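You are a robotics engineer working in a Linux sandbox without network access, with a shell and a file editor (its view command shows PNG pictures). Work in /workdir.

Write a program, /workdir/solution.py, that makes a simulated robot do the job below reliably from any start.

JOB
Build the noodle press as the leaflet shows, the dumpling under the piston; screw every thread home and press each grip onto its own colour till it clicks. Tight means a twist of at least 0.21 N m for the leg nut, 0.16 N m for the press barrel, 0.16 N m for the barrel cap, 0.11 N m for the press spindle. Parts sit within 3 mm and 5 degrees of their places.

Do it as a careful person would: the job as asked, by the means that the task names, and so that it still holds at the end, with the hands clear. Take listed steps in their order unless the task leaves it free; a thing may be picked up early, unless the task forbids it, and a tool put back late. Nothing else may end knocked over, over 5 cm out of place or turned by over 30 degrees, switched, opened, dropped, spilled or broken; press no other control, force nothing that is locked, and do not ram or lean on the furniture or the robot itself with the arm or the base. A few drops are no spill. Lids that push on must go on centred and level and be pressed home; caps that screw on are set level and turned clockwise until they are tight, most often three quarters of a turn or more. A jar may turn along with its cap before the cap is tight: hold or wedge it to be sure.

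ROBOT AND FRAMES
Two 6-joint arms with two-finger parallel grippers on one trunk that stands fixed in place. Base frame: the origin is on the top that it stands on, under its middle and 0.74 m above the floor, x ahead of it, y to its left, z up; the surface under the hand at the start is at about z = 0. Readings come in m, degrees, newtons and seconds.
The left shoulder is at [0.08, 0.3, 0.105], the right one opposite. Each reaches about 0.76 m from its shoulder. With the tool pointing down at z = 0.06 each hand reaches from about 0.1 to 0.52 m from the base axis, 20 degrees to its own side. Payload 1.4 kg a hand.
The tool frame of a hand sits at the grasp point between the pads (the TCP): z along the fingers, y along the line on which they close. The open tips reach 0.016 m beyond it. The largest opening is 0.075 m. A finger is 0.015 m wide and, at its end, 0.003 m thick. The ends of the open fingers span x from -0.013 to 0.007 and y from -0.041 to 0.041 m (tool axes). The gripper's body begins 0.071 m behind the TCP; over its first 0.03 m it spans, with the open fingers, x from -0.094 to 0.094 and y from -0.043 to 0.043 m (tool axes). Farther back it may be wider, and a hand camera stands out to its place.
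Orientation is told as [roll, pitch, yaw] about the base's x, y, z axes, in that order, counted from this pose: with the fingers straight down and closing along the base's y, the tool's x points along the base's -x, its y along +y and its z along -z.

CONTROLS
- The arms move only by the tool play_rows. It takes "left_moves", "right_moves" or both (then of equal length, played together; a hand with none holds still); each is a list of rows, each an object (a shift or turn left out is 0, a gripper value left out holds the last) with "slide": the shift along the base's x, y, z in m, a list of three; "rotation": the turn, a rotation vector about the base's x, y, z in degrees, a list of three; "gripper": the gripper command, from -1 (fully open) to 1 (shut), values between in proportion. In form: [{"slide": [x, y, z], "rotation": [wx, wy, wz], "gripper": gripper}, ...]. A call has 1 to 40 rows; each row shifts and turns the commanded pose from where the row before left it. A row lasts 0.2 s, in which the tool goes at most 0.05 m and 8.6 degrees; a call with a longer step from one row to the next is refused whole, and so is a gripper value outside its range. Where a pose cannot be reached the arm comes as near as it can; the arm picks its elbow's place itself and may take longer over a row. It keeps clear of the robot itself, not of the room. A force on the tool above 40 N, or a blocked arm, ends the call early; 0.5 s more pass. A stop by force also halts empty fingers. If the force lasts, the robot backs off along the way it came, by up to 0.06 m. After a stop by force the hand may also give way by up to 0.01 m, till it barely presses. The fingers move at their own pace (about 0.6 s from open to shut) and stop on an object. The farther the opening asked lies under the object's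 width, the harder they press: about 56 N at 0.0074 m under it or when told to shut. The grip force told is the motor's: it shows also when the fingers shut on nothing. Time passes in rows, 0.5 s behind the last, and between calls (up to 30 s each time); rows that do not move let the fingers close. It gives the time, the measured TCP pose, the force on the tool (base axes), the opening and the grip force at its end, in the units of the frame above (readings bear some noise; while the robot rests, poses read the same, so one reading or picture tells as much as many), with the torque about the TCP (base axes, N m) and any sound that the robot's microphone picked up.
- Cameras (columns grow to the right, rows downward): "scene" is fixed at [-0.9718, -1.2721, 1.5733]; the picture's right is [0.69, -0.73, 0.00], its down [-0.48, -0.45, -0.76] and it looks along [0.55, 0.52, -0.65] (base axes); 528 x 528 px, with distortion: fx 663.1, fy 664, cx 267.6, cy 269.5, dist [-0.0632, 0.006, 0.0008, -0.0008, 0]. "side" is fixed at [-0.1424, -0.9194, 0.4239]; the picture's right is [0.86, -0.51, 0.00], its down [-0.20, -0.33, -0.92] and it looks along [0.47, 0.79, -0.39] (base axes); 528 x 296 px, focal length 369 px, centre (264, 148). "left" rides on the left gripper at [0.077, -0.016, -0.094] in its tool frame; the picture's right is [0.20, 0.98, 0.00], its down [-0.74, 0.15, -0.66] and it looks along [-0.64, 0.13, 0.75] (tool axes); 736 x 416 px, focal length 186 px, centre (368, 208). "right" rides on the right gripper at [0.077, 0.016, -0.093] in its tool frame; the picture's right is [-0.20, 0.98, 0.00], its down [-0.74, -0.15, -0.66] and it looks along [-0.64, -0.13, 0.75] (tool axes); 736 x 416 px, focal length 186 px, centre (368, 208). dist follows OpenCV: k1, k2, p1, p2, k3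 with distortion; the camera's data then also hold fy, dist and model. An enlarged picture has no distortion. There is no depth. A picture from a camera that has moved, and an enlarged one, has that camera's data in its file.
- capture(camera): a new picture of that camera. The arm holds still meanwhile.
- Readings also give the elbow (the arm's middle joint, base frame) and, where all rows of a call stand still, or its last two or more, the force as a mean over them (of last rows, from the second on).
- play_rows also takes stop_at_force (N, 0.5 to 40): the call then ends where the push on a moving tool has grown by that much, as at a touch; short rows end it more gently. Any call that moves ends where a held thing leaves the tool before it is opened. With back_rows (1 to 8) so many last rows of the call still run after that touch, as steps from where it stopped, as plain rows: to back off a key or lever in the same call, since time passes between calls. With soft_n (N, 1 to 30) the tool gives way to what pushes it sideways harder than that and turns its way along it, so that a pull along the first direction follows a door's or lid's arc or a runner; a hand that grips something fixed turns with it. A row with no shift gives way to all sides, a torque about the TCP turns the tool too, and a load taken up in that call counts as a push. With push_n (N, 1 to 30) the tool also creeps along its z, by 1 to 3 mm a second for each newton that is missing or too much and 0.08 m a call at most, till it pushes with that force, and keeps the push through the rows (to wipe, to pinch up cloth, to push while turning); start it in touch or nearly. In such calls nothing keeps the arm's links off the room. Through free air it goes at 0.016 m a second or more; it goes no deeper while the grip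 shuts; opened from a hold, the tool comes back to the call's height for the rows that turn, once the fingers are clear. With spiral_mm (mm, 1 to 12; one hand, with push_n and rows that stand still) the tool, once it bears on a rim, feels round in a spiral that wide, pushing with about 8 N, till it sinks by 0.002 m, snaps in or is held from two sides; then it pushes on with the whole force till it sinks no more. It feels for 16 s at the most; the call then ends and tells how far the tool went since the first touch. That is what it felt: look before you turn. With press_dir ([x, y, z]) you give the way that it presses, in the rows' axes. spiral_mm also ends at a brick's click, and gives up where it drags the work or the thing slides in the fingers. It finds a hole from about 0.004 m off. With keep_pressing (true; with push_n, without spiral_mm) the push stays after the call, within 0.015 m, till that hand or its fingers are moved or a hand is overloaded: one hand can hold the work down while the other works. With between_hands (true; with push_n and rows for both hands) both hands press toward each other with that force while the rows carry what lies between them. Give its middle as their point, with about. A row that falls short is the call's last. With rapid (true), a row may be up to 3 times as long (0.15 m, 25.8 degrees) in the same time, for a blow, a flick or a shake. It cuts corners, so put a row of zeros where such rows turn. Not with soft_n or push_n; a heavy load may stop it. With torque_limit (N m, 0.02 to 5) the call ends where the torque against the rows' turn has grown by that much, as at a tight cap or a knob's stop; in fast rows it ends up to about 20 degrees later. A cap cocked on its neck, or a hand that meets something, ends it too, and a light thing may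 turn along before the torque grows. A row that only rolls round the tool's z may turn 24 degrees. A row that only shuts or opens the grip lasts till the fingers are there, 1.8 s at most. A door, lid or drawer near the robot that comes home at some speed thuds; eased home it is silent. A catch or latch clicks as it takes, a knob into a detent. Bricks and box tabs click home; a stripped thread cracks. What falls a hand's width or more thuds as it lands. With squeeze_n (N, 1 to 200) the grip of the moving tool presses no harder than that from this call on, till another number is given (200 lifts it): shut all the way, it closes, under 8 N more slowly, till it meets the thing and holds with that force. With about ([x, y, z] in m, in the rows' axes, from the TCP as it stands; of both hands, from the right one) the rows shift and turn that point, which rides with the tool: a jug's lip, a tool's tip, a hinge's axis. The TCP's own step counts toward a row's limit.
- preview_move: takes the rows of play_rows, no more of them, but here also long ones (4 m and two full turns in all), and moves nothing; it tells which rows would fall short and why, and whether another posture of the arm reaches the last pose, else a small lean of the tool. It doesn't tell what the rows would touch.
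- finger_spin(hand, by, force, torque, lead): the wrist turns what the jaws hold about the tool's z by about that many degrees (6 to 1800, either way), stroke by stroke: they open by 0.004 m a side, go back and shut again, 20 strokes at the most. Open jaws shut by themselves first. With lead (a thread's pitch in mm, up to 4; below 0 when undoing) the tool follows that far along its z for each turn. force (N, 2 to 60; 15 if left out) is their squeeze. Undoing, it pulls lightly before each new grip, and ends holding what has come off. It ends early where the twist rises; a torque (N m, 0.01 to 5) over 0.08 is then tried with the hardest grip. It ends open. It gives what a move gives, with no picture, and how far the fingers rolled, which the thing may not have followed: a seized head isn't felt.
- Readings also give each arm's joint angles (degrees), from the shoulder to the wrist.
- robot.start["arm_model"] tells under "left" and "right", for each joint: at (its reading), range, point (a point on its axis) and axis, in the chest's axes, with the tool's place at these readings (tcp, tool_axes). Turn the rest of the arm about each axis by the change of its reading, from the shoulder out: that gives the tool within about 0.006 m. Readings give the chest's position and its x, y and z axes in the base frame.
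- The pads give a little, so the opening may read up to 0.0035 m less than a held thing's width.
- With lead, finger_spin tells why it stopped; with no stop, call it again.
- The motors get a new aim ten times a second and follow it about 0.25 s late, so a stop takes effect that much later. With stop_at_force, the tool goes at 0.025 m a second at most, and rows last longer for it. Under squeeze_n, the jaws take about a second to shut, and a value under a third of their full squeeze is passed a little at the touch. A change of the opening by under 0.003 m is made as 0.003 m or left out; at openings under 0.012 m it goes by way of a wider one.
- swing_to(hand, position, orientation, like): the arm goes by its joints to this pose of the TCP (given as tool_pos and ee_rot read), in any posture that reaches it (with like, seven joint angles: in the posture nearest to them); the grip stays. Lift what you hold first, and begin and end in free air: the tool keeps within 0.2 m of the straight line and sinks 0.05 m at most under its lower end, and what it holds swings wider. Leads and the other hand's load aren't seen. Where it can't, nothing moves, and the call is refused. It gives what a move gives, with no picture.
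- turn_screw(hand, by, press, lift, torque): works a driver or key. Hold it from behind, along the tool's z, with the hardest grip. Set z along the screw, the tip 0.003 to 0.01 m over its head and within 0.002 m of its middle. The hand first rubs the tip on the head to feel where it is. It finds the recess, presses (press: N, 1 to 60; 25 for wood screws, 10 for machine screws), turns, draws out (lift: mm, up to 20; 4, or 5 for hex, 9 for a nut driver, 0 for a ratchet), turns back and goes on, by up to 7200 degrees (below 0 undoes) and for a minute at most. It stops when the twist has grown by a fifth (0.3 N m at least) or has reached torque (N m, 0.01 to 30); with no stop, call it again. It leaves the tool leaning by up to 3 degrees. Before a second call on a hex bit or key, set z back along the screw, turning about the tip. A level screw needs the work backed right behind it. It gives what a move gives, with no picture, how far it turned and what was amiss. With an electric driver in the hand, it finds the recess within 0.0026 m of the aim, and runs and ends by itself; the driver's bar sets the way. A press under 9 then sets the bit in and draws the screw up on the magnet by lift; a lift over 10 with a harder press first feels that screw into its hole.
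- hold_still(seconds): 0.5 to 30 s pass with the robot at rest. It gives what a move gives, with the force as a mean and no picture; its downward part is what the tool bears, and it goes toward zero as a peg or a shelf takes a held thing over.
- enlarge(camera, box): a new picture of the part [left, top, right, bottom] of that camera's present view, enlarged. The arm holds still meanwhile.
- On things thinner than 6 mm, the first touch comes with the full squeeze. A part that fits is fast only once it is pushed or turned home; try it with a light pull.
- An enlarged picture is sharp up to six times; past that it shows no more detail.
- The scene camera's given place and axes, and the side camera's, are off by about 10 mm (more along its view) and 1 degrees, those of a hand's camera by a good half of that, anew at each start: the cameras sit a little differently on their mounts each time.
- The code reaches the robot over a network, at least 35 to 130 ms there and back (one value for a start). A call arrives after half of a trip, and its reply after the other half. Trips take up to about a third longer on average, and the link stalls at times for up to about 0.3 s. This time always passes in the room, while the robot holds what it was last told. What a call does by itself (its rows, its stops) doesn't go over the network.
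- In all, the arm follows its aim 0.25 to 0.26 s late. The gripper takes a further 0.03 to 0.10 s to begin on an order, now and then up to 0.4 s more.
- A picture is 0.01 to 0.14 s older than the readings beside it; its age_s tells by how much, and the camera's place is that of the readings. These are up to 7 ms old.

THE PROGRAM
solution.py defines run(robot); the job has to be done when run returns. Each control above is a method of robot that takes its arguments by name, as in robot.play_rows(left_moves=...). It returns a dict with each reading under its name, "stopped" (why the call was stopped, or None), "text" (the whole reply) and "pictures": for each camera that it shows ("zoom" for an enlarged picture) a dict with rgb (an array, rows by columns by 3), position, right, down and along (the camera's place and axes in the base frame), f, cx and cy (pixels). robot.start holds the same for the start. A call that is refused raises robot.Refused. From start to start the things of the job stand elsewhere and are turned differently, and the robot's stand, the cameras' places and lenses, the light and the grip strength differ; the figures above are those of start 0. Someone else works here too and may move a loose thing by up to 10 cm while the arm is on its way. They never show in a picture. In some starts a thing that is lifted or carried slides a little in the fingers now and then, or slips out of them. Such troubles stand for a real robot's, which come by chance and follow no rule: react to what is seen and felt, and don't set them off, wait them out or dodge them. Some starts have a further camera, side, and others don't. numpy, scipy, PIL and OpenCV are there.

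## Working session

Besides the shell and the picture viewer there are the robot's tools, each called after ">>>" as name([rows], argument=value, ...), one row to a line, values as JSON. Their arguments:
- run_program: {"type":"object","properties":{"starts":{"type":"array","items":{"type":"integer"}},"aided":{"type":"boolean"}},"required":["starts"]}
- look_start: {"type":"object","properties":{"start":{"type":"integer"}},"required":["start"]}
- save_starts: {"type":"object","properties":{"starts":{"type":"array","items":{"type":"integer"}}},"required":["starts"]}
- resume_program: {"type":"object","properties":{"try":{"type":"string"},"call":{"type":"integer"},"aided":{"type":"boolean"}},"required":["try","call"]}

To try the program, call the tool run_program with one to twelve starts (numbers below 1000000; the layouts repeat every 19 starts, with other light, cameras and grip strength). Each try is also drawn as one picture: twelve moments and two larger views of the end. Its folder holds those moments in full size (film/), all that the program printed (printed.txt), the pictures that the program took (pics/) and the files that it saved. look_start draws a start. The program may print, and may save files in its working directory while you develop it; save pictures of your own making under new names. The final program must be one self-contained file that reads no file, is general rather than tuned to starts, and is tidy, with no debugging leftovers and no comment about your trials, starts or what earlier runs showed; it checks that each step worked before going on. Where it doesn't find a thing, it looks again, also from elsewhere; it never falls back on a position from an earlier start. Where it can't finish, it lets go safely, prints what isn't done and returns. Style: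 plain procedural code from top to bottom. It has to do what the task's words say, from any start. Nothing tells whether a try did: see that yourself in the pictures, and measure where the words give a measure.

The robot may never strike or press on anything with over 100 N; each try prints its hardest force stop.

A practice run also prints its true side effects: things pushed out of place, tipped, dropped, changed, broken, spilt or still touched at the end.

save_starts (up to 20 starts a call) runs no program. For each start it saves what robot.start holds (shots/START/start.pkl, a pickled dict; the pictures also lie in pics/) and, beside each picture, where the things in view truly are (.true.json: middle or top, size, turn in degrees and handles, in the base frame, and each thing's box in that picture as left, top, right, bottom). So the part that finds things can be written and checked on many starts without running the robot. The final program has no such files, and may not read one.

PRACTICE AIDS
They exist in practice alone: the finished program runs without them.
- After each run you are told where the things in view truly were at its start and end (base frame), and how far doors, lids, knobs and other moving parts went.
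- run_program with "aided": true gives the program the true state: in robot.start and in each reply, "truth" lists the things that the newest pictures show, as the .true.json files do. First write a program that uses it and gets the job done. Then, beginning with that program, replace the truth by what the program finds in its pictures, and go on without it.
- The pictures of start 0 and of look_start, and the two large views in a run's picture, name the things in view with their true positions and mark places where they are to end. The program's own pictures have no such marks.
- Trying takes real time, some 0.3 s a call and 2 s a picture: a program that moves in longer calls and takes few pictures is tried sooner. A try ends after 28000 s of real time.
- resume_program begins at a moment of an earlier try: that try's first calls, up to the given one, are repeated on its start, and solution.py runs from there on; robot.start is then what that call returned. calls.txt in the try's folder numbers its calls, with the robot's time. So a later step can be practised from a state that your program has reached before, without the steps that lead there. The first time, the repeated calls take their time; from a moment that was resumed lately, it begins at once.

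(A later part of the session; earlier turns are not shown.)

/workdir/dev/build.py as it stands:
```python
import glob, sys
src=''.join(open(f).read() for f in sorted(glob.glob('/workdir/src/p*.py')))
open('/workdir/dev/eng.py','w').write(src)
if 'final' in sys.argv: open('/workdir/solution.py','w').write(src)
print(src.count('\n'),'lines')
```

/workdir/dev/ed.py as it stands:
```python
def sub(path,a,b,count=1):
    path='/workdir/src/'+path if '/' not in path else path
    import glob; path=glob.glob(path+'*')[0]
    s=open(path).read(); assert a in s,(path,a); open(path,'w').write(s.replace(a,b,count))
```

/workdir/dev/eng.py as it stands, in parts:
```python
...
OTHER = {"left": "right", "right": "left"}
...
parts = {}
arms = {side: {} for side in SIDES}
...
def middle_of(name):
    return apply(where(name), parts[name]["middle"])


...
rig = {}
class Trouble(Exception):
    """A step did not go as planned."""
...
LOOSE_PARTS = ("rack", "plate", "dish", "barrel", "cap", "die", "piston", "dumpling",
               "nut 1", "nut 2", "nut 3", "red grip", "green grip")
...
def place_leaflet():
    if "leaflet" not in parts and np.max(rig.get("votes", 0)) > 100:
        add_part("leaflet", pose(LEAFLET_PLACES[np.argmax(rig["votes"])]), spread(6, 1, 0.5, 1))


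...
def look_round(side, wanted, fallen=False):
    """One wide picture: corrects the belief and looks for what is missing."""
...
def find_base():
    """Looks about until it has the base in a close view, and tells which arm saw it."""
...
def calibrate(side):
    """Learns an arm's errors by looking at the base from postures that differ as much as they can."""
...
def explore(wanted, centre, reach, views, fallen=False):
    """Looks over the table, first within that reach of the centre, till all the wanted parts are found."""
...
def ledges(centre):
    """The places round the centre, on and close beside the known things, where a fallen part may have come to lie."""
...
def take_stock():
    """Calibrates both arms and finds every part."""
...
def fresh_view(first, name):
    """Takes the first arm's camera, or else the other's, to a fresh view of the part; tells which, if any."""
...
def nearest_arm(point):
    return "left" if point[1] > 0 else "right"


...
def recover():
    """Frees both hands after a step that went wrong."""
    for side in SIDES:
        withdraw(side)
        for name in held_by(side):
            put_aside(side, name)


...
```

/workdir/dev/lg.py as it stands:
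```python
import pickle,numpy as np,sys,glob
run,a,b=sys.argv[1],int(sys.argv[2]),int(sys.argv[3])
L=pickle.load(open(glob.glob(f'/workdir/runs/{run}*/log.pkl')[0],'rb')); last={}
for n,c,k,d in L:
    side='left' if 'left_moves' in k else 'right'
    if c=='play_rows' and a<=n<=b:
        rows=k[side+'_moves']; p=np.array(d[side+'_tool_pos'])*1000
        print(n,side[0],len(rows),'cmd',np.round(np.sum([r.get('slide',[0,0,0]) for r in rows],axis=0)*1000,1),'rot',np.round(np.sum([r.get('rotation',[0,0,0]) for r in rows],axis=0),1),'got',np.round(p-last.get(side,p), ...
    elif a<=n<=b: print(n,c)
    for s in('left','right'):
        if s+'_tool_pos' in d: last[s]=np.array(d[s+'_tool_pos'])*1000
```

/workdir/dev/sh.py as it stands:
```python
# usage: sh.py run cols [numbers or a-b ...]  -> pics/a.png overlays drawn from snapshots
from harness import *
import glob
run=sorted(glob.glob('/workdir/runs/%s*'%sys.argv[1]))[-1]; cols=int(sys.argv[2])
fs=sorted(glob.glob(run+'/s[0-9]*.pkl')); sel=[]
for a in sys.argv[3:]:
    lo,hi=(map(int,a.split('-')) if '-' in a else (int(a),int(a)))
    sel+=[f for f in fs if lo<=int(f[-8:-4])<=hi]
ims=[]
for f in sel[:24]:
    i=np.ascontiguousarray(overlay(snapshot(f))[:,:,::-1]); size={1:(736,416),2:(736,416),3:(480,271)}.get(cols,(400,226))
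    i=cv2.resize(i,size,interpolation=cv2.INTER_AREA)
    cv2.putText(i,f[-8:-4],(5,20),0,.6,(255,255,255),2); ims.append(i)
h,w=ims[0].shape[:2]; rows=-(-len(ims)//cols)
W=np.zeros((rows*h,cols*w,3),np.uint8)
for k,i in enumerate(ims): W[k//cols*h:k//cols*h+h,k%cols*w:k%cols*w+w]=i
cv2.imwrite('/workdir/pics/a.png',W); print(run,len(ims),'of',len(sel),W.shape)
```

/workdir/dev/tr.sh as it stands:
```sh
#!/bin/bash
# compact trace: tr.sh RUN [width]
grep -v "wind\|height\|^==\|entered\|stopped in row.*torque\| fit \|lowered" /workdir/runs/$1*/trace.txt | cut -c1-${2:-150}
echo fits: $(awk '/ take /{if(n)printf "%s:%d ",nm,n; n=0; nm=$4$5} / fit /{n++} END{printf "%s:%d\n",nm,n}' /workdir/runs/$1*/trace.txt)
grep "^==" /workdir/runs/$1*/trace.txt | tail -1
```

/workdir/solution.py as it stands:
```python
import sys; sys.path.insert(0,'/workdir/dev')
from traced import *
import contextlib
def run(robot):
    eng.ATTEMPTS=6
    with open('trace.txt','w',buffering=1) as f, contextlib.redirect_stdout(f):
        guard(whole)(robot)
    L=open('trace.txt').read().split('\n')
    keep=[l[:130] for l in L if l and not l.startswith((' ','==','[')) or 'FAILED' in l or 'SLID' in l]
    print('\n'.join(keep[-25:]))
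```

View /workdir/pics/a.png

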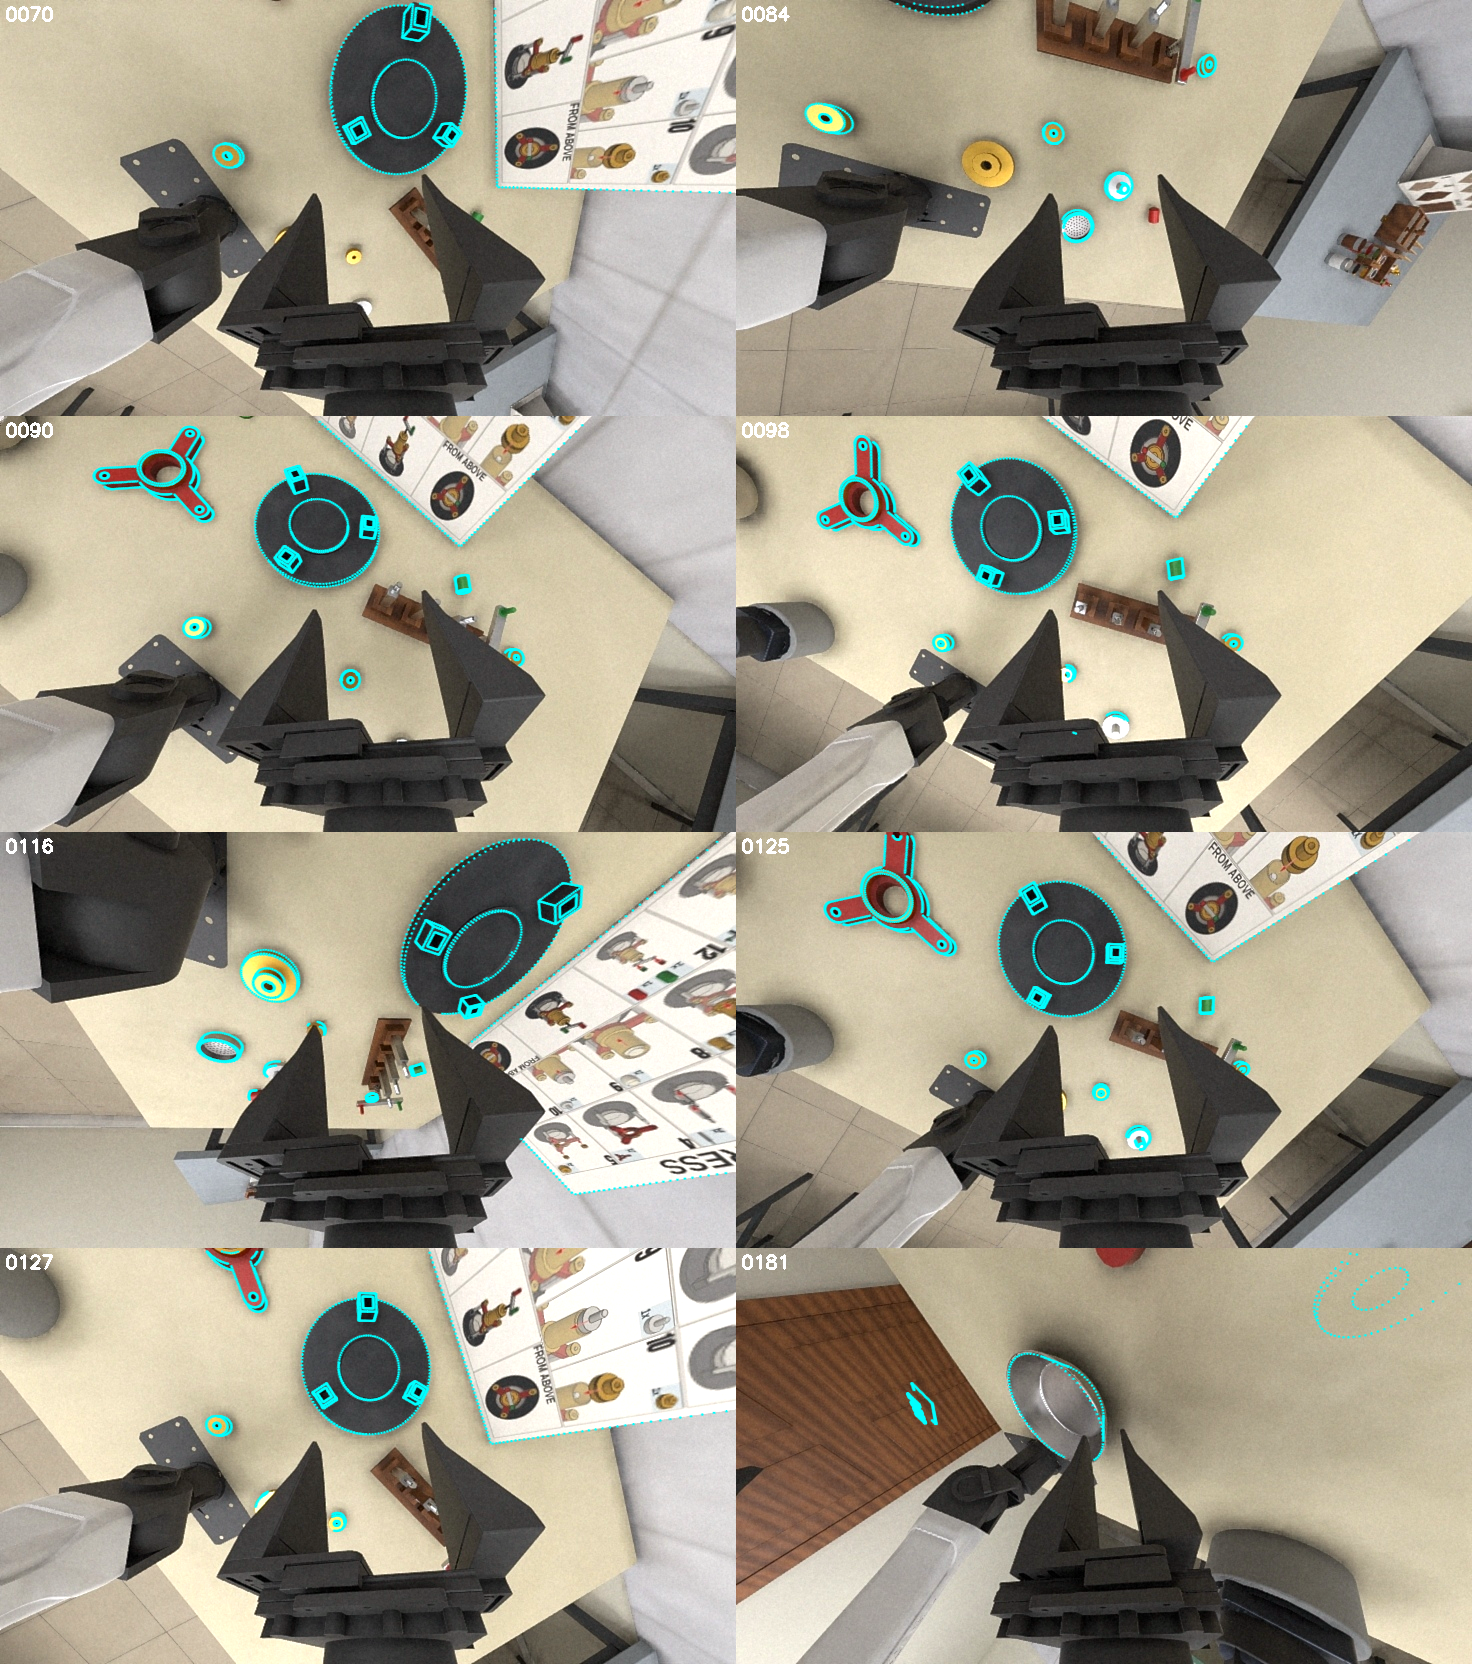

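```bash
cd /workdir && PYTHONPATH=dev python - <<'E'
from ed import sub
sub('p6','''    side = find_base()
    calibrate(side)
    calibrate(OTHER[side])
    place_leaflet()
    explore(LOOSE_PARTS + ("spindle",), middle_of("base") + [0.05, 0, 0], 0.45, 40)
    rig["table span"] = np.sort([middle_of(name)[1] for name in parts])[[0, -1]]
''','''    first = nearest_arm(middle_of("base")) if "base" in parts else find_base()
    for side in (first, OTHER[first]):
        if not arms[side].get("calibrated"):
            calibrate(side)
    place_leaflet()
    explore(LOOSE_PARTS, middle_of("base") + [0.05, 0, 0], 0.45, 30)
    for _ in range(3):
        side = fresh_view(nearest_arm(middle_of("rack")), "rack") if "rack" in parts and "spindle" not in parts else None
        if side:
            look_round(side, LOOSE_PARTS)
    if "spindle" not in parts:
        parts.pop("rack", None)
        raise Trouble("the rack with the legs and the spindle was not found")
    span = np.sort([middle_of(name)[1] for name in parts])[[0, -1]]
    rig["table span"] = np.clip(span, *middle_of("base")[1] + np.array([-0.56, 0.56]))
''')
sub('pa','''def nearest_arm(point):
    return "left" if point[1] > 0 else "right"


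''','')
sub('p6','''def park(side):''','''def nearest_arm(point):
    return "left" if point[1] > 0 else "right"


def park(side):''')
sub('p6','''            side = "left" if rough[1, 3] > 0 else "right"''','''            side = nearest_arm(rough[:3, 3])''')
sub('p6','''    side = "left" if centre[1] > 0 else "right"
    for _ in range(views):''','''    side = nearest_arm(centre)
    for _ in range(views):''')
sub('p6','''            side = "left" if target[1] > 0 else "right"''','''            side = nearest_arm(target)''')
sub('p6','''ledges(centre), "left" if centre[1] > 0 else "right"''','''ledges(centre), nearest_arm(centre)''')
sub('pa','''    for attempt in range(4):
        try:
            if attempt:
                recover()
            take_stock()''','''    for attempt in range(6):
        try:
            if attempt:
                recover()
            take_stock()''')
E
python dev/build.py; dev/tr.sh 101_start12 190 | grep -v "comb \|way round\|nip" | tail -90
```

```text
2686 lines
  gauge [-11.09   1.85   0.46] median 1.2 missing: []
[112 t134] take dish left cost 1.48 placing 1.26 tilt 33 [0.284 0.317 0.   ]
   [126 t146] SLID dish 0.91 [ 4.1 -1.4  5.6 -7.9  0.6  4.1]
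[143 t165] DONE dish [([0.308, -0.143], -82.0, 0, 0.014)]
[143 t165] take leg 1 right cost 0.69 placing 0.24 tilt 8 [ 0.455 -0.308  0.005]
[174 t209] DONE leg 1 [([0.267, -0.076], -58.0, 0, 0.014)]
[174 t209] take leg 2 right cost 0.73 placing 0.37 tilt 15 [ 0.46  -0.362  0.004]
[213 t260] DONE leg 2 [([0.389, -0.141], -88.0, 0, 0.014)]
[213 t260] take leg 3 right cost 0.93 placing 0.33 tilt 8 [ 0.462 -0.412  0.004]
[243 t299] DONE leg 3 [([0.272, -0.215], -28.0, 0, 0.014)]
[243 t299] take plate right cost 1.25 placing 0.67 tilt 15 [ 0.294  0.091 -0.   ]
[280 t352] DONE plate []
[282 t354] take nut 1 right cost 0.53 placing 0.36 tilt 8 [ 0.268 -0.348 -0.   ]
   [338 t483] tighten nut 1 [1.0, -3.0, 134.0, -88.0]
   [354 t505] tightened True twist 0.63 F[-3 -4  0] T0.62 g24.8 [1.0, -3.0, 134.0, -88.0]
[356 t508] DONE nut 1 [([0.267, -0.076], 61.0, 0, 0.094)]
[356 t508] take nut 2 right cost 0.80 placing 0.43 tilt 15 [ 0.475 -0.23   0.   ]
   [413 t644] tighten nut 2 [1.0, -3.0, 134.0, -88.0]
   [418 t651] tightened True twist 0.51 F[-3 -3  0] T0.50 g26.7 [1.0, -3.0, 134.0, -88.0]
[420 t653] DONE nut 2 [([0.39, -0.141], 129.0, 0, 0.094)]
[423 t655] take nut 3 right cost 0.75 placing 0.41 tilt 0 [ 0.156 -0.366 -0.   ]
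   [477 t785] tighten nut 3 [1.0, -3.0, 134.0, -88.0]
   [487 t799] tightened True twist 0.50 F[-3 -1 -1] T0.49 g25.2 [1.0, -3.0, 134.0, -88.0]
[489 t802] DONE nut 3 [([0.272, -0.214], 152.0, 0, 0.094)]
[489 t802] take die right cost 0.73 placing 0.69 tilt 8 [ 0.346 -0.344  0.   ]
[515 t834] DONE die [([0.31, -0.143], -144.0, 0, 0.094)]
[520 t842] take barrel left cost 1.91 placing 0.52 tilt 30 [0.575 0.153 0.   ]
[534 t858] set down barrel
[551 t881] take barrel right cost 0.84 placing 0.46 tilt 15 [0.141 0.007 0.   ]
   [594 t962] tighten barrel [1.0, -3.0, 75.0, -88.0]
   [604 t977] tightened True twist 0.76 F[-3 -4  0] T0.75 g53.7 [1.0, -3.0, 55.0, -88.0]
[608 t982] DONE barrel [([0.31, -0.142], 55.0, 1, 0.094)]
[608 t982] take dumpling right cost 2.08 placing 1.05 tilt 23 [ 0.485  0.003 -0.   ]
   [644 t1027] looked from elsewhere dumpling 0.97 [([0.307, -0.143], -129.0, 0, 0.097)]
[644 t1027] DONE dumpling [([0.307, -0.143], -129.0, 0, 0.097)]
[644 t1027] take piston right cost 0.73 placing 0.70 tilt 30 [ 0.325 -0.502  0.   ]
[678 t1070] DONE piston [([0.309, -0.142], -49.0, 0, 0.133)]
[678 t1070] take cap right cost 1.42 placing 1.13 tilt 23 [ 0.238 -0.532  0.   ]
   [724 t1171] tighten cap [1.0, 121.0, 55.0, -88.0]
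   [730 t1180] tightened True twist 0.67 F[4 0 5] T0.66 g60.7 [1.0, 109.0, 55.0, -88.0]
[732 t1182] DONE cap [([0.309, -0.143], 109.0, 0, 0.162)]
[732 t1182] take spindle right cost 1.26 placing 0.82 tilt 38 [ 0.466 -0.475  0.006]
   [759 t1218] pull True [ 0.8  0.1  0.  -0.4] F[ 3 -1  2] T0.08 g15.6 [([0.31, -0.144, 0.018], -88.0, 0, [0.0, 0.036])]
   [881] right hand out of reach, approached as far as the arm can: row 1 (row 1: the arm can't take that pose from this posture; short by 0.0 m and 3.0 degrees)
spindle: it does not sit in its thread
   [889 t1484] looked from elsewhere spindle 0.92 [([0.291, -0.145], 45.0, 0, 0.168)]
[889 t1484] take spindle right cost 1.82 placing 1.17 tilt 38 [ 0.279 -0.142  0.17 ]
   [902] stopped in row 5 (right hand): the force on the tool passed its limit at 40 N (the readings are from after the stop); the commanded pose is now the measured one
spindle: the hand met something
   [905] TROUBLE in order: it slipped out of the hand
spindle: it slipped out of the hand
[907 t1508] find spindle
   [928] stopped in row 4 (right hand): the force on the tool passed its limit at 49 N (the readings are from after the stop); the commanded pose is now the measured one
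spindle: the hand met something
[928 t1542] find spindle
   [930 t1545] looked from elsewhere spindle 0.24 [([0.286, -0.149], 157.0, 0, 0.169)]
   [959 t1584] combing; truth [([0.286, -0.149], 0, 0.169), ([0.151, -0.173], 90, 0.0)]
spindle: what was taken for it is something else
[971 t1598] find spindle
   [973 t1605] looked from elsewhere spindle 0.15 [([0.286, -0.149], 98.0, 0, 0.169)]
   [999] stopped in row 9 (right hand): the force on the tool passed its limit at 49 N (the readings are from after the stop); the commanded pose is now the measured one
spindle: the hand met something
[999 t1638] FAILED spindle []
Not done: spindle, red grip, green grip
fits: dishleft:2 leg1:1 leg2:3 leg3:1 plateright:1 nut1:1 nut2:1 nut3:1 dieright:1 barrelright:2 dumplingright:1 pistonright:1 capright:2 spindleright:2 spindleright:0
== [1001] end  sim 1641 real 2056 (waiting 1880)
```

```bash
cd /workdir && cat src/p9_screwing.py
```

```text
# ---------------------------------------------------------------- screwing

THREADS = {  # the pitch in mm, and the grasps for turning
    "nut": (1.25, [((0, 0), (12,), 27, (0,), 0, 0)]),
    "barrel": (2, [((0, 0), (36,), 55, (0,), 0, 0)]),
    "cap": (2, [((0, 0), (3,), 62, (0,), 0, 0)]),
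    "spindle": (4, [((x, 0), (55.5,), 16.5, (0, 180), tilt, abs(tilt) / 45 + abs(x) / 40)
                    for x in (0, -17, 17) for tilt in (-42, -32, -22, -12, 0, 12, 22, 32, 42)]),
}
TIGHT = 0.5  # N m: more than any of the threads needs, by more than the joints' friction adds to the reading
STROKE_STEP = 5 * DEG
NIP = 3 * DEG


def pitch_of(name):
    """How far the part sinks as it is turned by one radian."""
    return THREADS[kind_of(name)][0] * MM / (2 * np.pi)


def sweeps_of(free):
    """How far clockwise a stroke can go from each step of a full turn, given at which steps the hand is free."""
    sweeps, count = np.zeros(free.shape), free.shape[-1]
    for index in range(2 * count - 1, -1, -1):
        sweeps[..., index % count] = free[..., index % count] * (sweeps[..., (index + 1) % count] + STROKE_STEP)
    return sweeps - STROKE_STEP


def joints_round(side, name, grasps):
    return joints_for(side, where(name) @ spin(2, -np.arange(0, 2 * np.pi, STROKE_STEP)) @ grasps[..., None, :, :])


def free_sweeps(side, name, grasp, gap):
    joints = joints_round(side, name, grasp)
    return sweeps_of((joint_room(joints) > 4 * DEG) & (clearance(side, joints, gap, skip=[name, OTHER[side]]) > 0))


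def plan_stroke(side, name):
    """The grasp, in the part's frame, from which the hand can turn the part farthest."""
    grasps, widths, dislikes = grasps_of(THREADS[kind_of(name)][1])
    starts = slice(1 if parts[name]["repeats"] else None)
    if name == "spindle":
        balls = moved_balls(grasps, np.vstack([hand_balls(widths[0] + more) for more in (5 * MM, OPENING)]))
        rooms = distance_to(parts[name], balls[..., :3].reshape(-1, 3)).reshape(len(grasps), -1) - balls[..., 3]
        dislikes = dislikes + 9 * (rooms.min(axis=1) < 0.4 * MM)
    bounds = sweeps_of(joint_room(joints_round(side, name, grasps)) > 4 * DEG)[:, starts].max(axis=1) - 0.3 * dislikes
    best = {"worth": -np.inf}
    for number in np.argsort(-bounds)[:12]:
        if bounds[number] > best["worth"]:
            sweeps = free_sweeps(side, name, grasps[number], open_gap(widths[number]))[starts]
            plan = {"grasp": spin(2, -sweeps.argmax() * STROKE_STEP) @ grasps[number], "width": widths[number],
                    "sweep": sweeps.max(), "worth": sweeps.max() - 0.3 * dislikes[number]}
            best = max(best, plan, key=lambda one: one["worth"])
    return best


def wind(side, name, angle, pace, lead=0.0, **options):
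    """Turns the part on clockwise, the motors being ahead by the lead; tells how far it went and what stopped it."""
    frame, tool, joints = where(name), where(side), arms[side]["joints"]
    angles = lead + np.linspace(0, angle, 3 + int(abs(angle) / STROKE_STEP))[1:]
    tools = frame @ raised(-angles * pitch_of(name)) @ spin(2, -angles) @ inverse(frame) @ tool
    stopped = play(side, joints_for(side, tools), pace, touch=True, **options)
    if arms[side]["gap"] < 10 * MM:
        lose(name)
        raise Trouble("the fingers did not close on it")
    rough = (joints - arms[side]["joints"])[[0, 5]].sum()
    done = rough - heading(spin(2, rough) @ where(side) @ inverse(tool))
    if belief["parent"][name] != side:
        belief["value"][name] = belief["value"][name] @ raised(-done * pitch_of(name)) @ spin(2, -done)
        doubt(name, spread(0.05, 0.3, 0.1, 4))
    return done, stopped


def swing_back(side, name, plan):
    """Opens the hand and takes it to the stroke's start: round the part if that way is free."""
    here, gap, start = inverse(where(name)) @ where(side), open_gap(plan["width"]), where(name) @ plan["grasp"]
    angle = heading(plan["grasp"] @ inverse(here)) % (2 * np.pi)
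    angle -= 2 * np.pi * (angle > 300 * DEG)
    shares = np.linspace(0, 1, 3 + int(abs(angle) / STROKE_STEP))[1:]
    joints = joints_for(side, where(name) @ spin(2, shares * angle) @ between(here, spin(2, -angle) @ plan["grasp"], shares))
    smooth = np.abs(np.diff(joints, axis=0)).max() < 25 * DEG
    if smooth and length(apply(here, PAD) - apply(plan["grasp"], PAD)) < 0.03 and clearance(side, joints, gap)[len(joints) // 8:].min() > -0.5 * MM:
        tilting = abs(lean(here) - lean(plan["grasp"])) > 10 * DEG
        stopped = play(side, joints, 0.8 if tilting else 2.4, gap=gap, squeeze_n=200)
    else:
        set_gap(side, max(gap, arms[side]["gap"]), squeeze_n=200)
        get_clear(side)
        set_gap(side, gap)
        stopped = not come_to(side, start)
    miss = miss_of(side, start)
    if not stopped and (abs(miss[2]) > 1.5 * MM or length(miss[:2]) > 3 * MM):
        settle(side, start, 1.5 * MM)
    if stopped or length(miss_of(side, start)[:3]) > 7 * MM:
        raise Trouble("the hand could not get round it")


def twist_on(side, name):
    """The torque with which the hand turns the part clockwise about its own axis."""
    return (arms[side]["torque"] + np.cross((where(side) - where(name))[:3, 3], arms[side]["force"]))[2]


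def tighten(side, name, sweep, twist=TIGHT):
    """Turns the seated part on in small steps, with the hardest grip; tells whether the twist was reached."""
    set_gap(side, 0, squeeze_n=200)
    lead = 0.0
    for _ in range(min(round(sweep / NIP), 20)):
        done, stopped = wind(side, name, NIP, 0.3, lead)
        lead += NIP - done
        if stopped or twist_on(side, name) > twist:
            return not stopped
    return False


def note_coaxial(name, holder, seat):
    """Takes in that the part is on its seat's axis, at whatever height and turn."""
    here = inverse(where(holder) @ seat) @ where(name)
    constrain(name, holder, seat @ raised(here[2, 3]) @ spin(2, heading(here)), spread(0.3, 100, 0.5, 100))


def height_in_thread(side, name, holder, seat):
    """Looks at the part and tells how far it is above its seat."""
    confirm(side, name)
    miss = miss_of(name, where(holder) @ seat)
    if length(miss[:2]) > 2.5 * MM or lean(inverse(where(holder) @ seat) @ where(name)) > 4 * DEG:
        raise Trouble("it does not sit in its thread")
    note_coaxial(name, holder, seat)
    return miss[2]


def screw_home(side, name, holder, seat):
    """Turns a part that sits in its thread, stroke by stroke, till it is seated and tight."""
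    if plan_stroke(OTHER[side], name)["worth"] > 1.3 * max(plan_stroke(side, name)["worth"], 0) + 15 * DEG:
        withdraw(side)
        side = OTHER[side]
    park(OTHER[side])
    travel_left = ENTRIES[kind_of(name)][1] * MM / pitch_of(name) + 4 * np.pi
    stopped = None
    for stroke in range(60):
        if stroke % 2 == 0 or stopped or name == "spindle":
            height = height_in_thread(side, name, holder, seat)
        plan = plan_stroke(side, name)
        if plan["worth"] < 5 * DEG or travel_left < 0:
            break
        swing_back(side, name, plan)
        if stopped and height < 2.5 * MM:
            if tighten(side, name, plan["sweep"]):
                withdraw(side)
                return
            stopped, travel_left = None, travel_left - np.pi
            continue
        squeeze = np.clip(0.54 / plan["width"], 9, 20)
        done, stopped = wind(side, name, plan["sweep"], 2.4, gap=0, squeeze_n=squeeze, torque_limit=0.13)
        travel_left -= max(done, np.pi / 2)
        if stopped:
            set_gap(side, open_gap(plan["width"]), squeeze_n=200)
    raise Trouble("it did not come tight")
```

```bash
cd /workdir && sed -n '/take spindle right cost 1.26/,/take spindle right cost 1.82/p' runs/101_start12/trace.txt | cut -c1-170 | tail -48; python dev/lg.py 101_start12 866 906 j | cut -c1-220
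```

```text
   [755 t1211] fit [ 0.2 -0.4 19.5 -0.3 -0.4] [-0.3  0.  20.  -0.4 -0.2] F[-3 -3  3] T0.05 g15.6 [([0.309, -0.143], 30.0, 0, 0.188)]
   [759 t1218] pull True [ 0.8  0.1  0.  -0.4] F[ 3 -1  2] T0.08 g15.6 [([0.31, -0.144, 0.018], -88.0, 0, [0.0, 0.036])]
   [759 t1218] entered [-1.4  0.4 20.4 -0.8  1. ] F[ 3 -1  2] T0.08 g15.6
   [762 t1218] height 19.8
   [766 t1227] wind 84/85 tilt 32 z187.8 F[-1 -2  1] T0.06 g18.0 [([0.309, -0.143], -55.0, 0, 0.187)]
   [767 t1227] height 18.7
   [775 t1244] wind 114/115 tilt 48 z186.3 F[ 2 -3 -4] T0.09 g17.9 [([0.309, -0.143], -168.0, 0, 0.186)]
   [776 t1244] height 17.4
   [778 t1251] wind 74/75 tilt 26 z185.4 F[-1 -1  0] T0.04 g18.4 [([0.309, -0.143], 117.0, 0, 0.185)]
   [779 t1251] height 16.5
   [785 t1268] wind 114/115 tilt 43 z184.1 F[ 1 -3  0] T0.08 g17.7 [([0.309, -0.143], 3.0, 0, 0.183)]
   [786 t1268] height 15.3
   [793 t1281] wind 74/75 tilt 33 z183.3 F[-1 -1 -4] T0.07 g18.0 [([0.309, -0.143], -70.0, 0, 0.183)]
   [794 t1281] height 14.7
   [801 t1300] wind 120/120 tilt 56 z182.1 F[ 0 -2  0] T0.07 g17.7 [([0.309, -0.143], 171.0, 0, 0.181)]
   [802 t1300] height 13.2
   [804 t1308] wind 65/65 tilt 23 z181.2 F[-1 -1  0] T0.05 g18.4 [([0.309, -0.143], 106.0, 0, 0.181)]
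   [805 t1308] height 12.5
   [812 t1325] wind 114/115 tilt 39 z180.0 F[ 1 -4  1] T0.03 g17.2 [([0.309, -0.143], -9.0, 0, 0.179)]
   [813 t1325] height 11.1
   [815 t1332] wind 65/65 tilt 23 z179.1 F[ 0 -2  0] T0.02 g18.2 [([0.309, -0.143], -74.0, 0, 0.179)]
   [816 t1332] height 10.5
   [824 t1351] wind 115/115 tilt 40 z178.0 F[ 1 -3  0] T0.04 g17.2 [([0.309, -0.143], 171.0, 0, 0.177)]
   [825 t1351] height 9.0
   [827 t1357] wind 69/70 tilt 33 z177.0 F[1 0 3] T0.07 g19.6 [([0.309, -0.143], 102.0, 0, 0.177)]
   [828 t1357] height 8.4
   [835 t1373] wind 114/115 tilt 47 z175.9 F[ 1 -3 -5] T0.07 g17.2 [([0.309, -0.143], -12.0, 0, 0.175)]
   [836 t1373] height 7.0
   [838 t1380] wind 64/65 tilt 32 z175.1 F[-1 -2 -1] T0.00 g19.7 [([0.309, -0.143], -77.0, 0, 0.175)]
   [839 t1380] height 6.5
   [846 t1399] wind 125/125 tilt 54 z173.8 F[ 2 -1  0] T0.05 g17.2 [([0.309, -0.143], 158.0, 0, 0.173)]
   [847 t1399] height 4.9
   [849 t1406] wind 54/55 tilt 24 z173.1 F[-1  0  0] T0.06 g18.0 [([0.309, -0.143], 104.0, 0, 0.173)]
   [850 t1406] height 4.4
   [857 t1424] wind 124/125 tilt 54 z171.8 F[ 0 -1  1] T0.05 g17.2 [([0.309, -0.143], -21.0, 0, 0.171)]
   [858 t1424] height 2.9
   [860 t1432] wind 60/60 tilt 22 z171.0 F[2 1 3] T0.06 g18.0 [([0.309, -0.143], -81.0, 0, 0.171)]
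   [861 t1432] height 2.3
   [868 t1449] wind 119/120 tilt 61 z169.7 F[ 1 -4  1] T0.06 g17.3 [([0.309, -0.143], 160.0, 0, 0.169)]
   [869 t1449] height 0.8
   [871 t1457] wind 60/60 tilt 22 z168.9 F[0 1 1] T0.06 g18.0 [([0.309, -0.143], 100.0, 0, 0.169)]
   [872 t1457] height 0.4
   [880] stopped in row 7 (right hand): the torque grew by the amount asked; the commanded pose is now the measured one
   [880 t1474] wind 58/120 tilt 59 z168.5 F[-5 -1  4] T-0.19 g17.7 [([0.293, -0.144], 42.0, 1, 0.168)]
   [881] right hand out of reach, approached as far as the arm can: row 1 (row 1: the arm can't take that pose from this posture; short by 0.0 m and 3.0 degrees)
spindle: it does not sit in its thread
   [889 t1484] looked from elsewhere spindle 0.92 [([0.291, -0.145], 45.0, 0, 0.168)]
[889 t1484] take spindle right cost 1.82 placing 1.17 tilt 38 [ 0.279 -0.142  0.17 ]
866 r 11 cmd [ 65.2   3.7 -32.6] rot [  2.7 -50.3  45.5] got [ 65.4   3.5 -32.2] F [0.2, 0.3, 1.8] gap 0.0309  {} [  8 -16   0  99  70  32 -74]
867 r 5 cmd [  3.3  -7.7 -33.7] rot [-1.   3.   7.4] got [  5.5  -7.6 -34.5] F [-2.9, 1.4, -0.6] gap 0.0309  {} [  6  -7   0  98  82  30 -93]
868 r 10 cmd [-1.2 13.4  0.6] rot [   1.8    1.8 -120.5] got [-2.4 14.9  1.2] F [0.6, -3.8, 0.7] gap 0.0173  {'rapid': True, 'squeeze_n': np.float64(20.0), 'torque_limit': 0.13} [ 59  -2   0  93  82 150  71]
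869 enlarge
870 r 14 cmd [ 2.8 -5.9  3.3] rot [48.8 46.2 11.3] got [ 4.9 -6.2  4.3] F [-2.4, -0.6, -2.8] gap 0.0301  {'squeeze_n': 200} [17  0  0 82 82 73 43]
871 r 7 cmd [ 1.9 -1.6 -0.7] rot [  0.6   0.2 -61.3] got [0.4 1.2 0.3] F [-0.2, 0.7, 0.6] gap 0.018  {'rapid': True, 'squeeze_n': np.float64(20.0), 'torque_limit': 0.13} [ 28 -14   0  95  77  97 110]
872 enlarge
873 r 1 cmd [0 0 0] rot [0 0 0] got [ 0.3 -0.9  0. ] F [0.5, -0.2, -0.6] gap 0.0301  {'squeeze_n': 200} [ 28 -14   0  95  77  98 111]
874 r 4 cmd [-20.1  -4.6  39.9] rot [ 5.7  1.  -0.5] got [-19.1  -5.7  38.2] F [-1.0, -0.7, -0.6] gap 0.0301  {} [ 26 -16   0  88  84  93 111]
875 r 1 cmd [0 0 0] rot [0 0 0] got [-0.6 -0.4  0.5] F [-0.1, 1.0, -1.6] gap 0.0301  {} [ 26 -16   0  88  84  93 111]
876 r 16 cmd [-35.5   2.2  -3. ] rot [ -3.  -38.3 106.3] got [-38.4   0.5  -3.3] F [0.5, 0.0, 1.5] gap 0.0301  {} [ 18 -16   0  90  79  58  -4]
877 r 11 cmd [ 44.7 -19.6  -2.5] rot [ 10.3 -47.3  48.7] got [ 47.2 -19.5  -2.8] F [1.6, 0.3, 2.4] gap 0.0301  {} [  4 -14   0  95  82  32 -87]
878 r 5 cmd [  8.3  16.5 -39.7] rot [1.9 5.2 6.9] got [  8.3  15.8 -39.1] F [-0.3, 0.0, 0.3] gap 0.0301  {} [  6  -6   0  97  84  29 -96]
879 r 2 cmd [2.2 0.7 0.2] rot [-0.1 -0.5 -0.5] got [ 0.7  1.  -0.6] F [1.8, -0.9, 1.0] gap 0.0301  {} [  6  -6   0  98  83  29 -96]
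880 r 10 cmd [-5.  11.8  1.5] rot [   2.     1.7 -119.8] got [-12.6   7.8   0.5] F [-5.1, -0.9, 4.5] gap 0.0177 stopped in row 7 (right hand): the torque grew by the amount asked; the commanded pose is now the measured o
881 r 1 cmd [0 0 0] rot [0 0 0] got [-1.8  2.2  0.3] F [1.0, 0.7, 0.2] gap 0.0304 out of reach {'squeeze_n': 200} [ 37 -38   0 124  34  91 -14]
882 enlarge
883 r 1 cmd [0 0 0] rot [0 0 0] got [0. 0. 0.] F [0.3, 0.8, 0.9] gap 0.0425  {} [ 37 -38   0 124  34  91 -14]
884 r 4 cmd [-28.6 -21.7  20.4] rot [-0.   0.4 -0.5] got [-20.5 -20.8  23.9] F [-0.6, 0.9, -1.9] gap 0.0425  {} [ 36 -42   0 120  43  90 -14]
885 r 4 cmd [ 6.6 20.1 23. ] rot [ 0.4  4.8 -1.4] got [ 5.6 21.2 22.9] F [-0.5, -2.2, -2.0] gap 0.0425  {} [ 39 -33   0 108  49  92  -9]
886 preview_move
887 r 4 cmd [-23.1 -34.3  37. ] rot [-1.9 -1.9 -3.7] got [-22.3 -34.3  36.9] F [1.9, -1.1, -1.9] gap 0.0425  {} [ 39 -36   0 100  60  97  -9]
888 r 5 cmd [  2.6 -36.2 -18.1] rot [ -9.5   5.8 -14.2] got [  1.3 -36.  -18.5] F [-0.3, -2.2, -2.0] gap 0.0425  {} [ 41 -31   0  96  72 111  -2]
889 enlarge
890 r 1 cmd [0 0 0] rot [0 0 0] got [ 0.  -0.5  0.5] F [-0.3, -0.6, -2.1] gap 0.0304  {'squeeze_n': 200} [ 41 -30   0  95  72 112  -2]
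891 preview_move
892 r 5 cmd [-21.7   7.   -7.2] rot [ 8.6 11.3  9.8] got [-19.5   6.   -6.6] F [-0.6, 1.0, -1.9] gap 0.0304  {} [ 27 -30   0  93  77  87  -9]
893 r 4 cmd [21.4 25.4 -1.8] rot [5.7 2.8 5.9] got [16.6 22.8 -5. ] F [-1.2, 0.3, -0.9] gap 0.0304  {} [ 22 -25   0  92  75  75 -13]
894 capture
895 enlarge
896 r 4 cmd [-0.   3.3 -0.7] rot [-3.4  2.4 -1.5] got [3.4 6.7 1.9] F [-0.9, -1.4, -2.5] gap 0.0304  {} [ 26 -22   0  88  77  79 -12]
897 r 6 cmd [ 27.3  26.8 -44.1] rot [ 0.5 -1.   0.1] got [ 23.7  24.6 -45.1] F [0.5, -1.4, 1.1] gap 0.0304  {} [ 30 -21   0 100  64  81  -9]
898 enlarge
899 r 4 cmd [ 4.   4.7 -6.7] rot [0.2 0.  0.1] got [ 4.2  4.6 -6.7] F [0.1, -0.3, 1.1] gap 0.0304  {} [ 30 -20   0 101  62  81  -8]
900 r 1 cmd [0 0 0] rot [0 0 0] got [ 0.2  0.1 -0.2] F [1.4, -0.9, 4.4] gap 0.0156  {'squeeze_n': 200} [ 30 -20   0 101  61  81  -8]
901 enlarge
902 r 5 cmd [-3.  -1.9 39.2] rot [-0.7  0.4  1.1] got [-7.9 -8.3  6.1] F [4.9, 6.2, -6.9] gap 0.0155 stopped in row 5 (right hand): the force on the tool passed its limit at 40 N (the readings are from after the stop); t
903 r 4 cmd [-1.3 -1.  14.3] rot [-0.3  0.5  0.2] got [-4.2 -2.5  3.5] F [4.6, 3.2, -33.3] gap 0.0155  {} [ 30 -13   0  90  76  82 -10]
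904 r 4 cmd [-3.1 -2.   6.2] rot [-1.2  1.5  0.1] got [-5.2 -6.4  4.4] F [1.3, 1.7, -38.2] gap 0.0155  {} [ 30 -11   0  86  81  83 -10]
906 r 1 cmd [0 0 0] rot [0 0 0] got [-10.   -9.2  41.3] F [-1.2, -0.9, -1.6] gap 0.0121  {} [ 30 -14   0  80  85  84  -9]
```

```bash
cd /workdir && sed -n '76,300p' src/p4_sight.py; grep -A12 "^\[872\]" runs/101_start12/matches.txt | cut -c1-200; python dev/sh.py 101_start12 2 872 882 889 894 930 973
```

```text
def soft_edges(samples, pixels):
    """Of the dumpling's edges only its outline and its flat ends show."""
    sides = ConvexHull(pixels).equations
    outermost = (pixels @ sides[:, :2].T + sides[:, 2]).max(axis=1) > -0.005 * np.ptp(pixels, axis=0).max()
    return outermost | (np.abs(samples[:, 2] - 18 * MM) > 17.9 * MM)


def squashed(name, samples):
    """The dumpling's edge samples as the fingers flatten it, if they hold it."""
    if belief["parent"][name] not in SIDES:
        return samples
    closing = belief["value"][name][1, :3]
    lost = 1 - min((arms[belief["parent"][name]]["gap"] + MM) / 0.042, 1)
    return samples - lost * np.outer((samples[:, :3] - parts[name]["middle"]) @ closing, np.r_[closing, 0, 0, 0])


def visible_edges(name, picture):
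    frame, camera = where(name), where(picture["side"] + " camera")
    samples, numbers = outline(parts[name], apply(inverse(frame), camera[:3, 3]))
    points = apply(frame, samples[:, :3])
    pixels = pixels_of(picture, apply(inverse(camera), points))
    shown = inside(picture, pixels)
    if name == "dumpling" and shown.any():
        shown &= soft_edges(samples, pixels)
        samples = squashed(name, samples)
    if shown.any():
        shown[shown] = ~(hidden_by_robot(picture["side"], camera[:3, 3], apply(frame, samples[shown, :3]))
                         | hidden_by_parts(camera[:3, 3], points[shown]))
    return samples[shown], np.unique(numbers[shown], return_inverse=True)[1]


def project_edges(picture, frame, samples):
    """The samples' pixels, normals, spacing, pixels a metre, and how they move along the normals with the pose."""
    seen, steps = apply(frame, samples[:, :3]), samples[:, 3:] @ frame[:3, :3].T
    slants, scale = seen[:, :2] / seen[:, 2:], picture["f"] / seen[:, 2]
    steps = (steps[:, :2] - slants * steps[:, 2:]) * scale[:, None]
    spacing = length(steps) + 1e-9
    normals = np.c_[-steps[:, 1], steps[:, 0]] / spacing[:, None]
    pushes = (np.c_[normals, -(normals * slants).sum(axis=1)] * scale[:, None]) @ frame[:3, :3]
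    return pixels_of(picture, seen), normals, spacing, scale, np.c_[pushes, np.cross(samples[:, :3], pushes)]


def spots_of(picture, pixels):
    spots = np.clip(np.round(pixels).astype(int), 0, picture["size"] - 1)
    return spots[..., 1], spots[..., 0]


def colour_distances(picture, name):
    """How far each pixel lies off the part's colour; pale steel mirrors the room, so any colour may be its own."""
    colour = SHAPES[kind_of(name)]["colour"]
    if colour == "pale" and name != "dumpling":
        return np.zeros(picture["size"][::-1], np.float32)
    mask = picture["masks"][{"green": "green", "dark": "pale", "brass": "shiny", "pale": "white"}.get(colour, "warm")]
    return np.clip(cv2.distanceTransform((~mask).astype(np.uint8), cv2.DIST_L2, 3) - 2, 0, 99)


def edge_distances(picture, pixels, normals, off_colour):
    ways = np.round(np.arctan2(normals[:, 1], normals[:, 0]) * EDGE_WAYS / np.pi).astype(int) % EDGE_WAYS
    spots = spots_of(picture, pixels)
    return np.where(inside(picture, pixels, 0), picture["distances"][(ways, *spots)] + off_colour[spots], 99)


def nearest_edges(picture, pixels, normals, width):
    """The offset along each normal to the likeliest edge, and that edge's strength."""
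    offsets = np.arange(-int(2.5 * width) - 3, int(2.5 * width) + 4)
    profiles = 0
    for aside in (-1.2, 0, 1.2):
        spots = (pixels + aside * normals[:, ::-1] * [1, -1])[:, None] + offsets[:, None] * normals[:, None]
        profiles = profiles + cv2.remap(picture["image"], spots.astype(np.float32), None, cv2.INTER_LINEAR,
                                        borderMode=cv2.BORDER_REPLICATE) / 3
    slopes = np.sqrt((((profiles[:, 2:] - profiles[:, :-2]) / 2) ** 2).mean(axis=2))
    before, peak, after = slopes[:, :-2], slopes[:, 1:-1], slopes[:, 2:]
    real = (peak >= before) & (peak > after) & (peak > 0.7 * picture["faint"])
    scores = real * np.minimum(peak, 0.08) ** 0.7 * np.exp(-0.5 * (offsets[2:-2] / width) ** 2)
    best = np.arange(len(pixels)), scores.argmax(axis=1)
    shift = 0.5 * (before - after)[best] / np.minimum((before - 2 * peak + after)[best], -1e-9)
    return offsets[2:-2][best[1]] + np.clip(shift, -0.5, 0.5), (peak * real)[best]


def search_edges(picture, frame, samples, root, off_colour):
    """The pose, as a multiple of its spread, that lays most samples on edges."""
    samples = samples[::1 + len(samples) // 160]
    _, normals, spacing, scale, moves = project_edges(picture, frame, samples)
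    weights = np.minimum(spacing, 6) / np.minimum(spacing, 6).sum()
    finest = max(1.0, 0.15 * MM * scale.mean())
    best, width = np.zeros(6), 1.5 * np.eye(6)
    for _ in range(12):
        reach = np.sqrt(weights @ length(moves @ root @ width) ** 2)
        if reach < finest:
            break
        tries = best + np.vstack([np.zeros(6), chance.normal(size=(500, 6))]) @ width.T
        pixels = pixels_of(picture, apply(frame @ nudge(tries @ root.T), samples[:, :3]))
        near = max(finest, reach / 6)
        scores = 1 / (1 + (edge_distances(picture, pixels, normals, off_colour) / near) ** 2) @ weights
        scores -= 0.5 * (off_colour[spots_of(picture, pixels)] > near) @ weights + 0.004 * length(tries) ** 2
        elite = tries[np.argsort(-scores)[:20]]
        best = elite[0]
        width = np.linalg.cholesky(0.7 * np.cov(elite.T) + 0.08 * width @ width.T)
    return best


def fit(name, picture):
    """Fits a part's edges to the picture within its present doubt; None where too little of it shows."""
    camera = picture["side"] + " camera"
    samples, numbers = visible_edges(name, picture)
    if len(samples) < 20:
        return None
    frame, rows = inverse(where(camera)) @ where(name), relative_sensitivity(name, camera)
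    if np.minimum(project_edges(picture, frame, samples)[2], 6).sum() < 50:
        return None
    blur, grain = np.array((0.4, 0.45) if name == "dumpling" else (0.05, 0.17)) * MM
    blur += 0.1 * length(frame[:3, 3]) / picture["f"]
    floor = np.repeat([blur, blur / parts[name]["radius"]], 3)
    depth = np.r_[inverse(frame)[:3, 3] - parts[name]["middle"], 0, 0, 0] * 0.25 * MM / parts[name]["girth"]
    root = np.linalg.cholesky(rows @ belief["cover"] @ rows.T + np.diag(floor**2) + np.outer(depth, depth))
    off_colour = colour_distances(picture, name)
    found = np.r_[search_edges(picture, frame, samples, root, off_colour), np.zeros(numbers.max() + 1)]
    for width in (3.0, 2.2, 1.7, 1.3, 1.3):
        pixels, normals, spacing, scale, moves = project_edges(picture, frame @ nudge(root @ found[:6]), samples)
        near = max(1.0, grain * scale.mean())
        offsets, strengths = nearest_edges(picture, pixels, normals, width * near)
        strengths *= off_colour[spots_of(picture, pixels + offsets[:, None] * normals)] < near
        biases = np.eye(numbers.max() + 1)[numbers] * (0.15 * MM * scale + 0.1)[:, None]
        misses = offsets - biases @ found[6:]
        shown = np.minimum(spacing, 6) * inside(picture, pixels)
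        weights = shown / 6 * np.minimum(strengths / 0.05, 1) / (1 + (misses / (0.5 * width * near)) ** 2) ** 2
        design = np.c_[moves @ root, biases]
        weighted = design.T * weights / (0.6 * near) ** 2
        cover = np.linalg.inv(weighted @ design + np.eye(len(found)))
        found = cover @ weighted @ (misses + design @ found)
    match = shown @ ((strengths > picture["faint"]) & (np.abs(offsets) < 1.2 * near)) / (shown.sum() + 1e-9)
    match **= 1.5 if name == "dumpling" else 1
    return {"match": match, "surprise": length(found[:6]), "extent": shown.sum(), "change": root @ found[:6],
            "update": (rows, root, found[:6], cover[:6, :6])}


def best_fit(name, picture, tries=3):
    return max(filter(None, (fit(name, picture) for _ in range(tries))), key=lambda result: result["match"], default=None)


def fit_loosely(name, picture, deviations, turns=(np.eye(4),) * 3):
    """A fit that allows for the part, or the whole press, having shifted; "start" tells the belief that it needs."""
    value, cover, results = belief["value"][name], belief["cover"], []
    for turned_so in turns:
        belief["value"][name], belief["cover"] = turned_so @ value, cover.copy()
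        loosen(name, deviations)
        if name in rig["done"] and parts[name]["radius"] > 0.03:
            loosen("base", spread(2.5, 0, 0, 1))
        result = fit(name, picture)
        results += [result | {"start": (belief["value"][name], belief["cover"])}] if result else []
    belief["value"][name], belief["cover"] = value, cover
    return max(results, key=lambda result: result["match"], default=None)


def shifts_of(name):
    """How a part may have moved unseen on what holds it, each with the match under which that is suspected."""
    holder, angles = belief["parent"][name], np.linspace(-36, 36, 6) * DEG
    shifts = [(0.6, spread(2, 2, 2, 2) if holder else spread(3, 0.3, 0.3, 1.5))]
    if holder in SIDES:
        slid = np.array([4 * MM, 0.5 * MM, 4 * MM, 1 * DEG, 6 * DEG, 1 * DEG])
        shifts.append((0.8, slid, pose(PAD) @ spin(1, angles) @ pose(-PAD)))
    if holder is None and name in rig["last seen"]:
        shifts.append((0.65, spread(4, 4, 6, 4)))
    if holder == "cap":
        shifts.append((0.5, spread(0.5, 0.5, 0.5, 6), spin(2, 1.3 * angles)))
    return shifts


def sunken(name, change):
    """Whether that change would put a part deeper into what it goes on than it can be."""
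    seats = [height for part, holder, height in STEPS if part == name and holder == belief["parent"][name]]
    return any((belief["value"][name] @ nudge(change))[2, 3] < (height - 4) * MM for height in seats)


def track(name, picture):
    """Corrects the belief by one part in one picture and tells how well it matched; None if it doesn't show."""
    unsure = deviations_of(name, picture["side"] + " camera")[:3].max() > 2 * MM
    result = best_fit(name, picture, 4 if unsure else 1)
    if result is None:
        return None
    for suspect, *shift in shifts_of(name):
        if (result["match"] < suspect or result["surprise"] > 4.5) and result["extent"] > 150:
            loose = fit_loosely(name, picture, *shift)
            needed = result["match"] + (0.12 if result["surprise"] < 4.5 else -0.03)
            if loose and loose["match"] > max(needed, 0.5) and loose["extent"] > 0.7 * result["extent"]:
                result, (belief["value"][name], belief["cover"]) = loose, loose["start"]
    if name == "base":
        rig["base astray"] = result["match"] < 0.2 and result["extent"] > 300
    if result["surprise"] > 5.5 and result["match"] > 0.7 and result["extent"] > 300 and not sunken(name, result["change"]):
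        doubt(name, np.abs(result["change"]) / 2)
        result = best_fit(name, picture) or result
    if result["surprise"] > 5.5 or sunken(name, result["change"]):
        return min(result["match"], 0.29)
    if result["match"] > (0.4 if result["extent"] > 200 else 0.6):
        absorb(*result["update"])
    return result["match"]


def track_all(picture, first=()):
    """Tracks the named parts, then the others from the largest in the picture down."""
    eye = where(picture["side"] + " camera")[:3, 3]
    others = [name for name in parts if parts[name]["edges"] and name not in first]
    others.sort(key=lambda name: (name in ("leaflet", "rack"), length(middle_of(name) - eye) / parts[name]["radius"]))
    return {name: track(name, picture) for name in [*first, *others]}
[872] cap 0.92 spindle 0.94 plate 0.89 base 0.93 barrel 0.95 dish 0.83 leg 2 0.95 nut 1 0.75 nut 2 0.90 nut 3 0.97 red grip 0.87 leaflet 1.00 rack 0.95
[882] cap 0.56 spindle 0.78 leaflet 0.98
[889] cap 0.82 spindle 0.92 barrel 0.61 nut 2 0.18 leaflet 0.97
[894] plate 0.50 spindle 0.91 base 0.51 barrel 0.86 dish 0.87 cap 0.76 leg 1 0.69 leg 2 0.29 nut 1 0.91 nut 2 0.29 leaflet 0.97 rack 0.88
[895] spindle 0.82 plate 0.29 barrel 0.48 cap 0.81 leg 2 0.33 nut 2 0.29 leaflet 1.00
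[898] spindle 0.89 plate 0.29 cap 0.81 leg 2 0.24 nut 2 0.95 leaflet 1.00
[901] spindle 0.90 plate 0.36 cap 0.85 leg 2 0.35 nut 2 0.89 leaflet 1.00
[910] plate 0.30 base 0.19 barrel 0.29 leg 3 0.44 dish 0.58 cap 0.63 leg 2 0.51 nut 3 0.27 red grip 0.39 nut 2 0.82 leaflet 0.66 rack 0.93
[914] plate 0.90 base 0.83 barrel 0.86 leg 3 0.31 dish 0.82 cap 0.83 leg 2 0.87 nut 3 0.93 nut 2 0.51 leaflet 1.00 rack 0.94
[917] plate 0.87 base 0.79 barrel 0.93 leg 3 0.34 dish 0.91 cap 0.82 leg 1 0.50 nut 3 0.92 red grip 0.93 nut 1 0.97 nut 2 0.34 green grip 0.90 leaflet 1.00
[921] plate 0.69 base 0.77 cap 0.52 dish 0.80 nut 3 0.56 nut 1 0.96 nut 2 0.30 red grip 0.88 green grip 0.84 leaflet 0.99
[923] plate 0.80 base 0.88 barrel 0.96 dish 0.94 leg 2 0.35 leg 3 0.59 cap 0.82 nut 2 0.92 nut 3 0.68 red grip 0.90 rack 0.89
[930] cap 0.86 spindle 0.24 plate 0.94 base 0.61 barrel 0.96 nut 1 0.97 leaflet 0.95
/workdir/runs/101_start12 6 of 6 (1248, 1472, 3)
```

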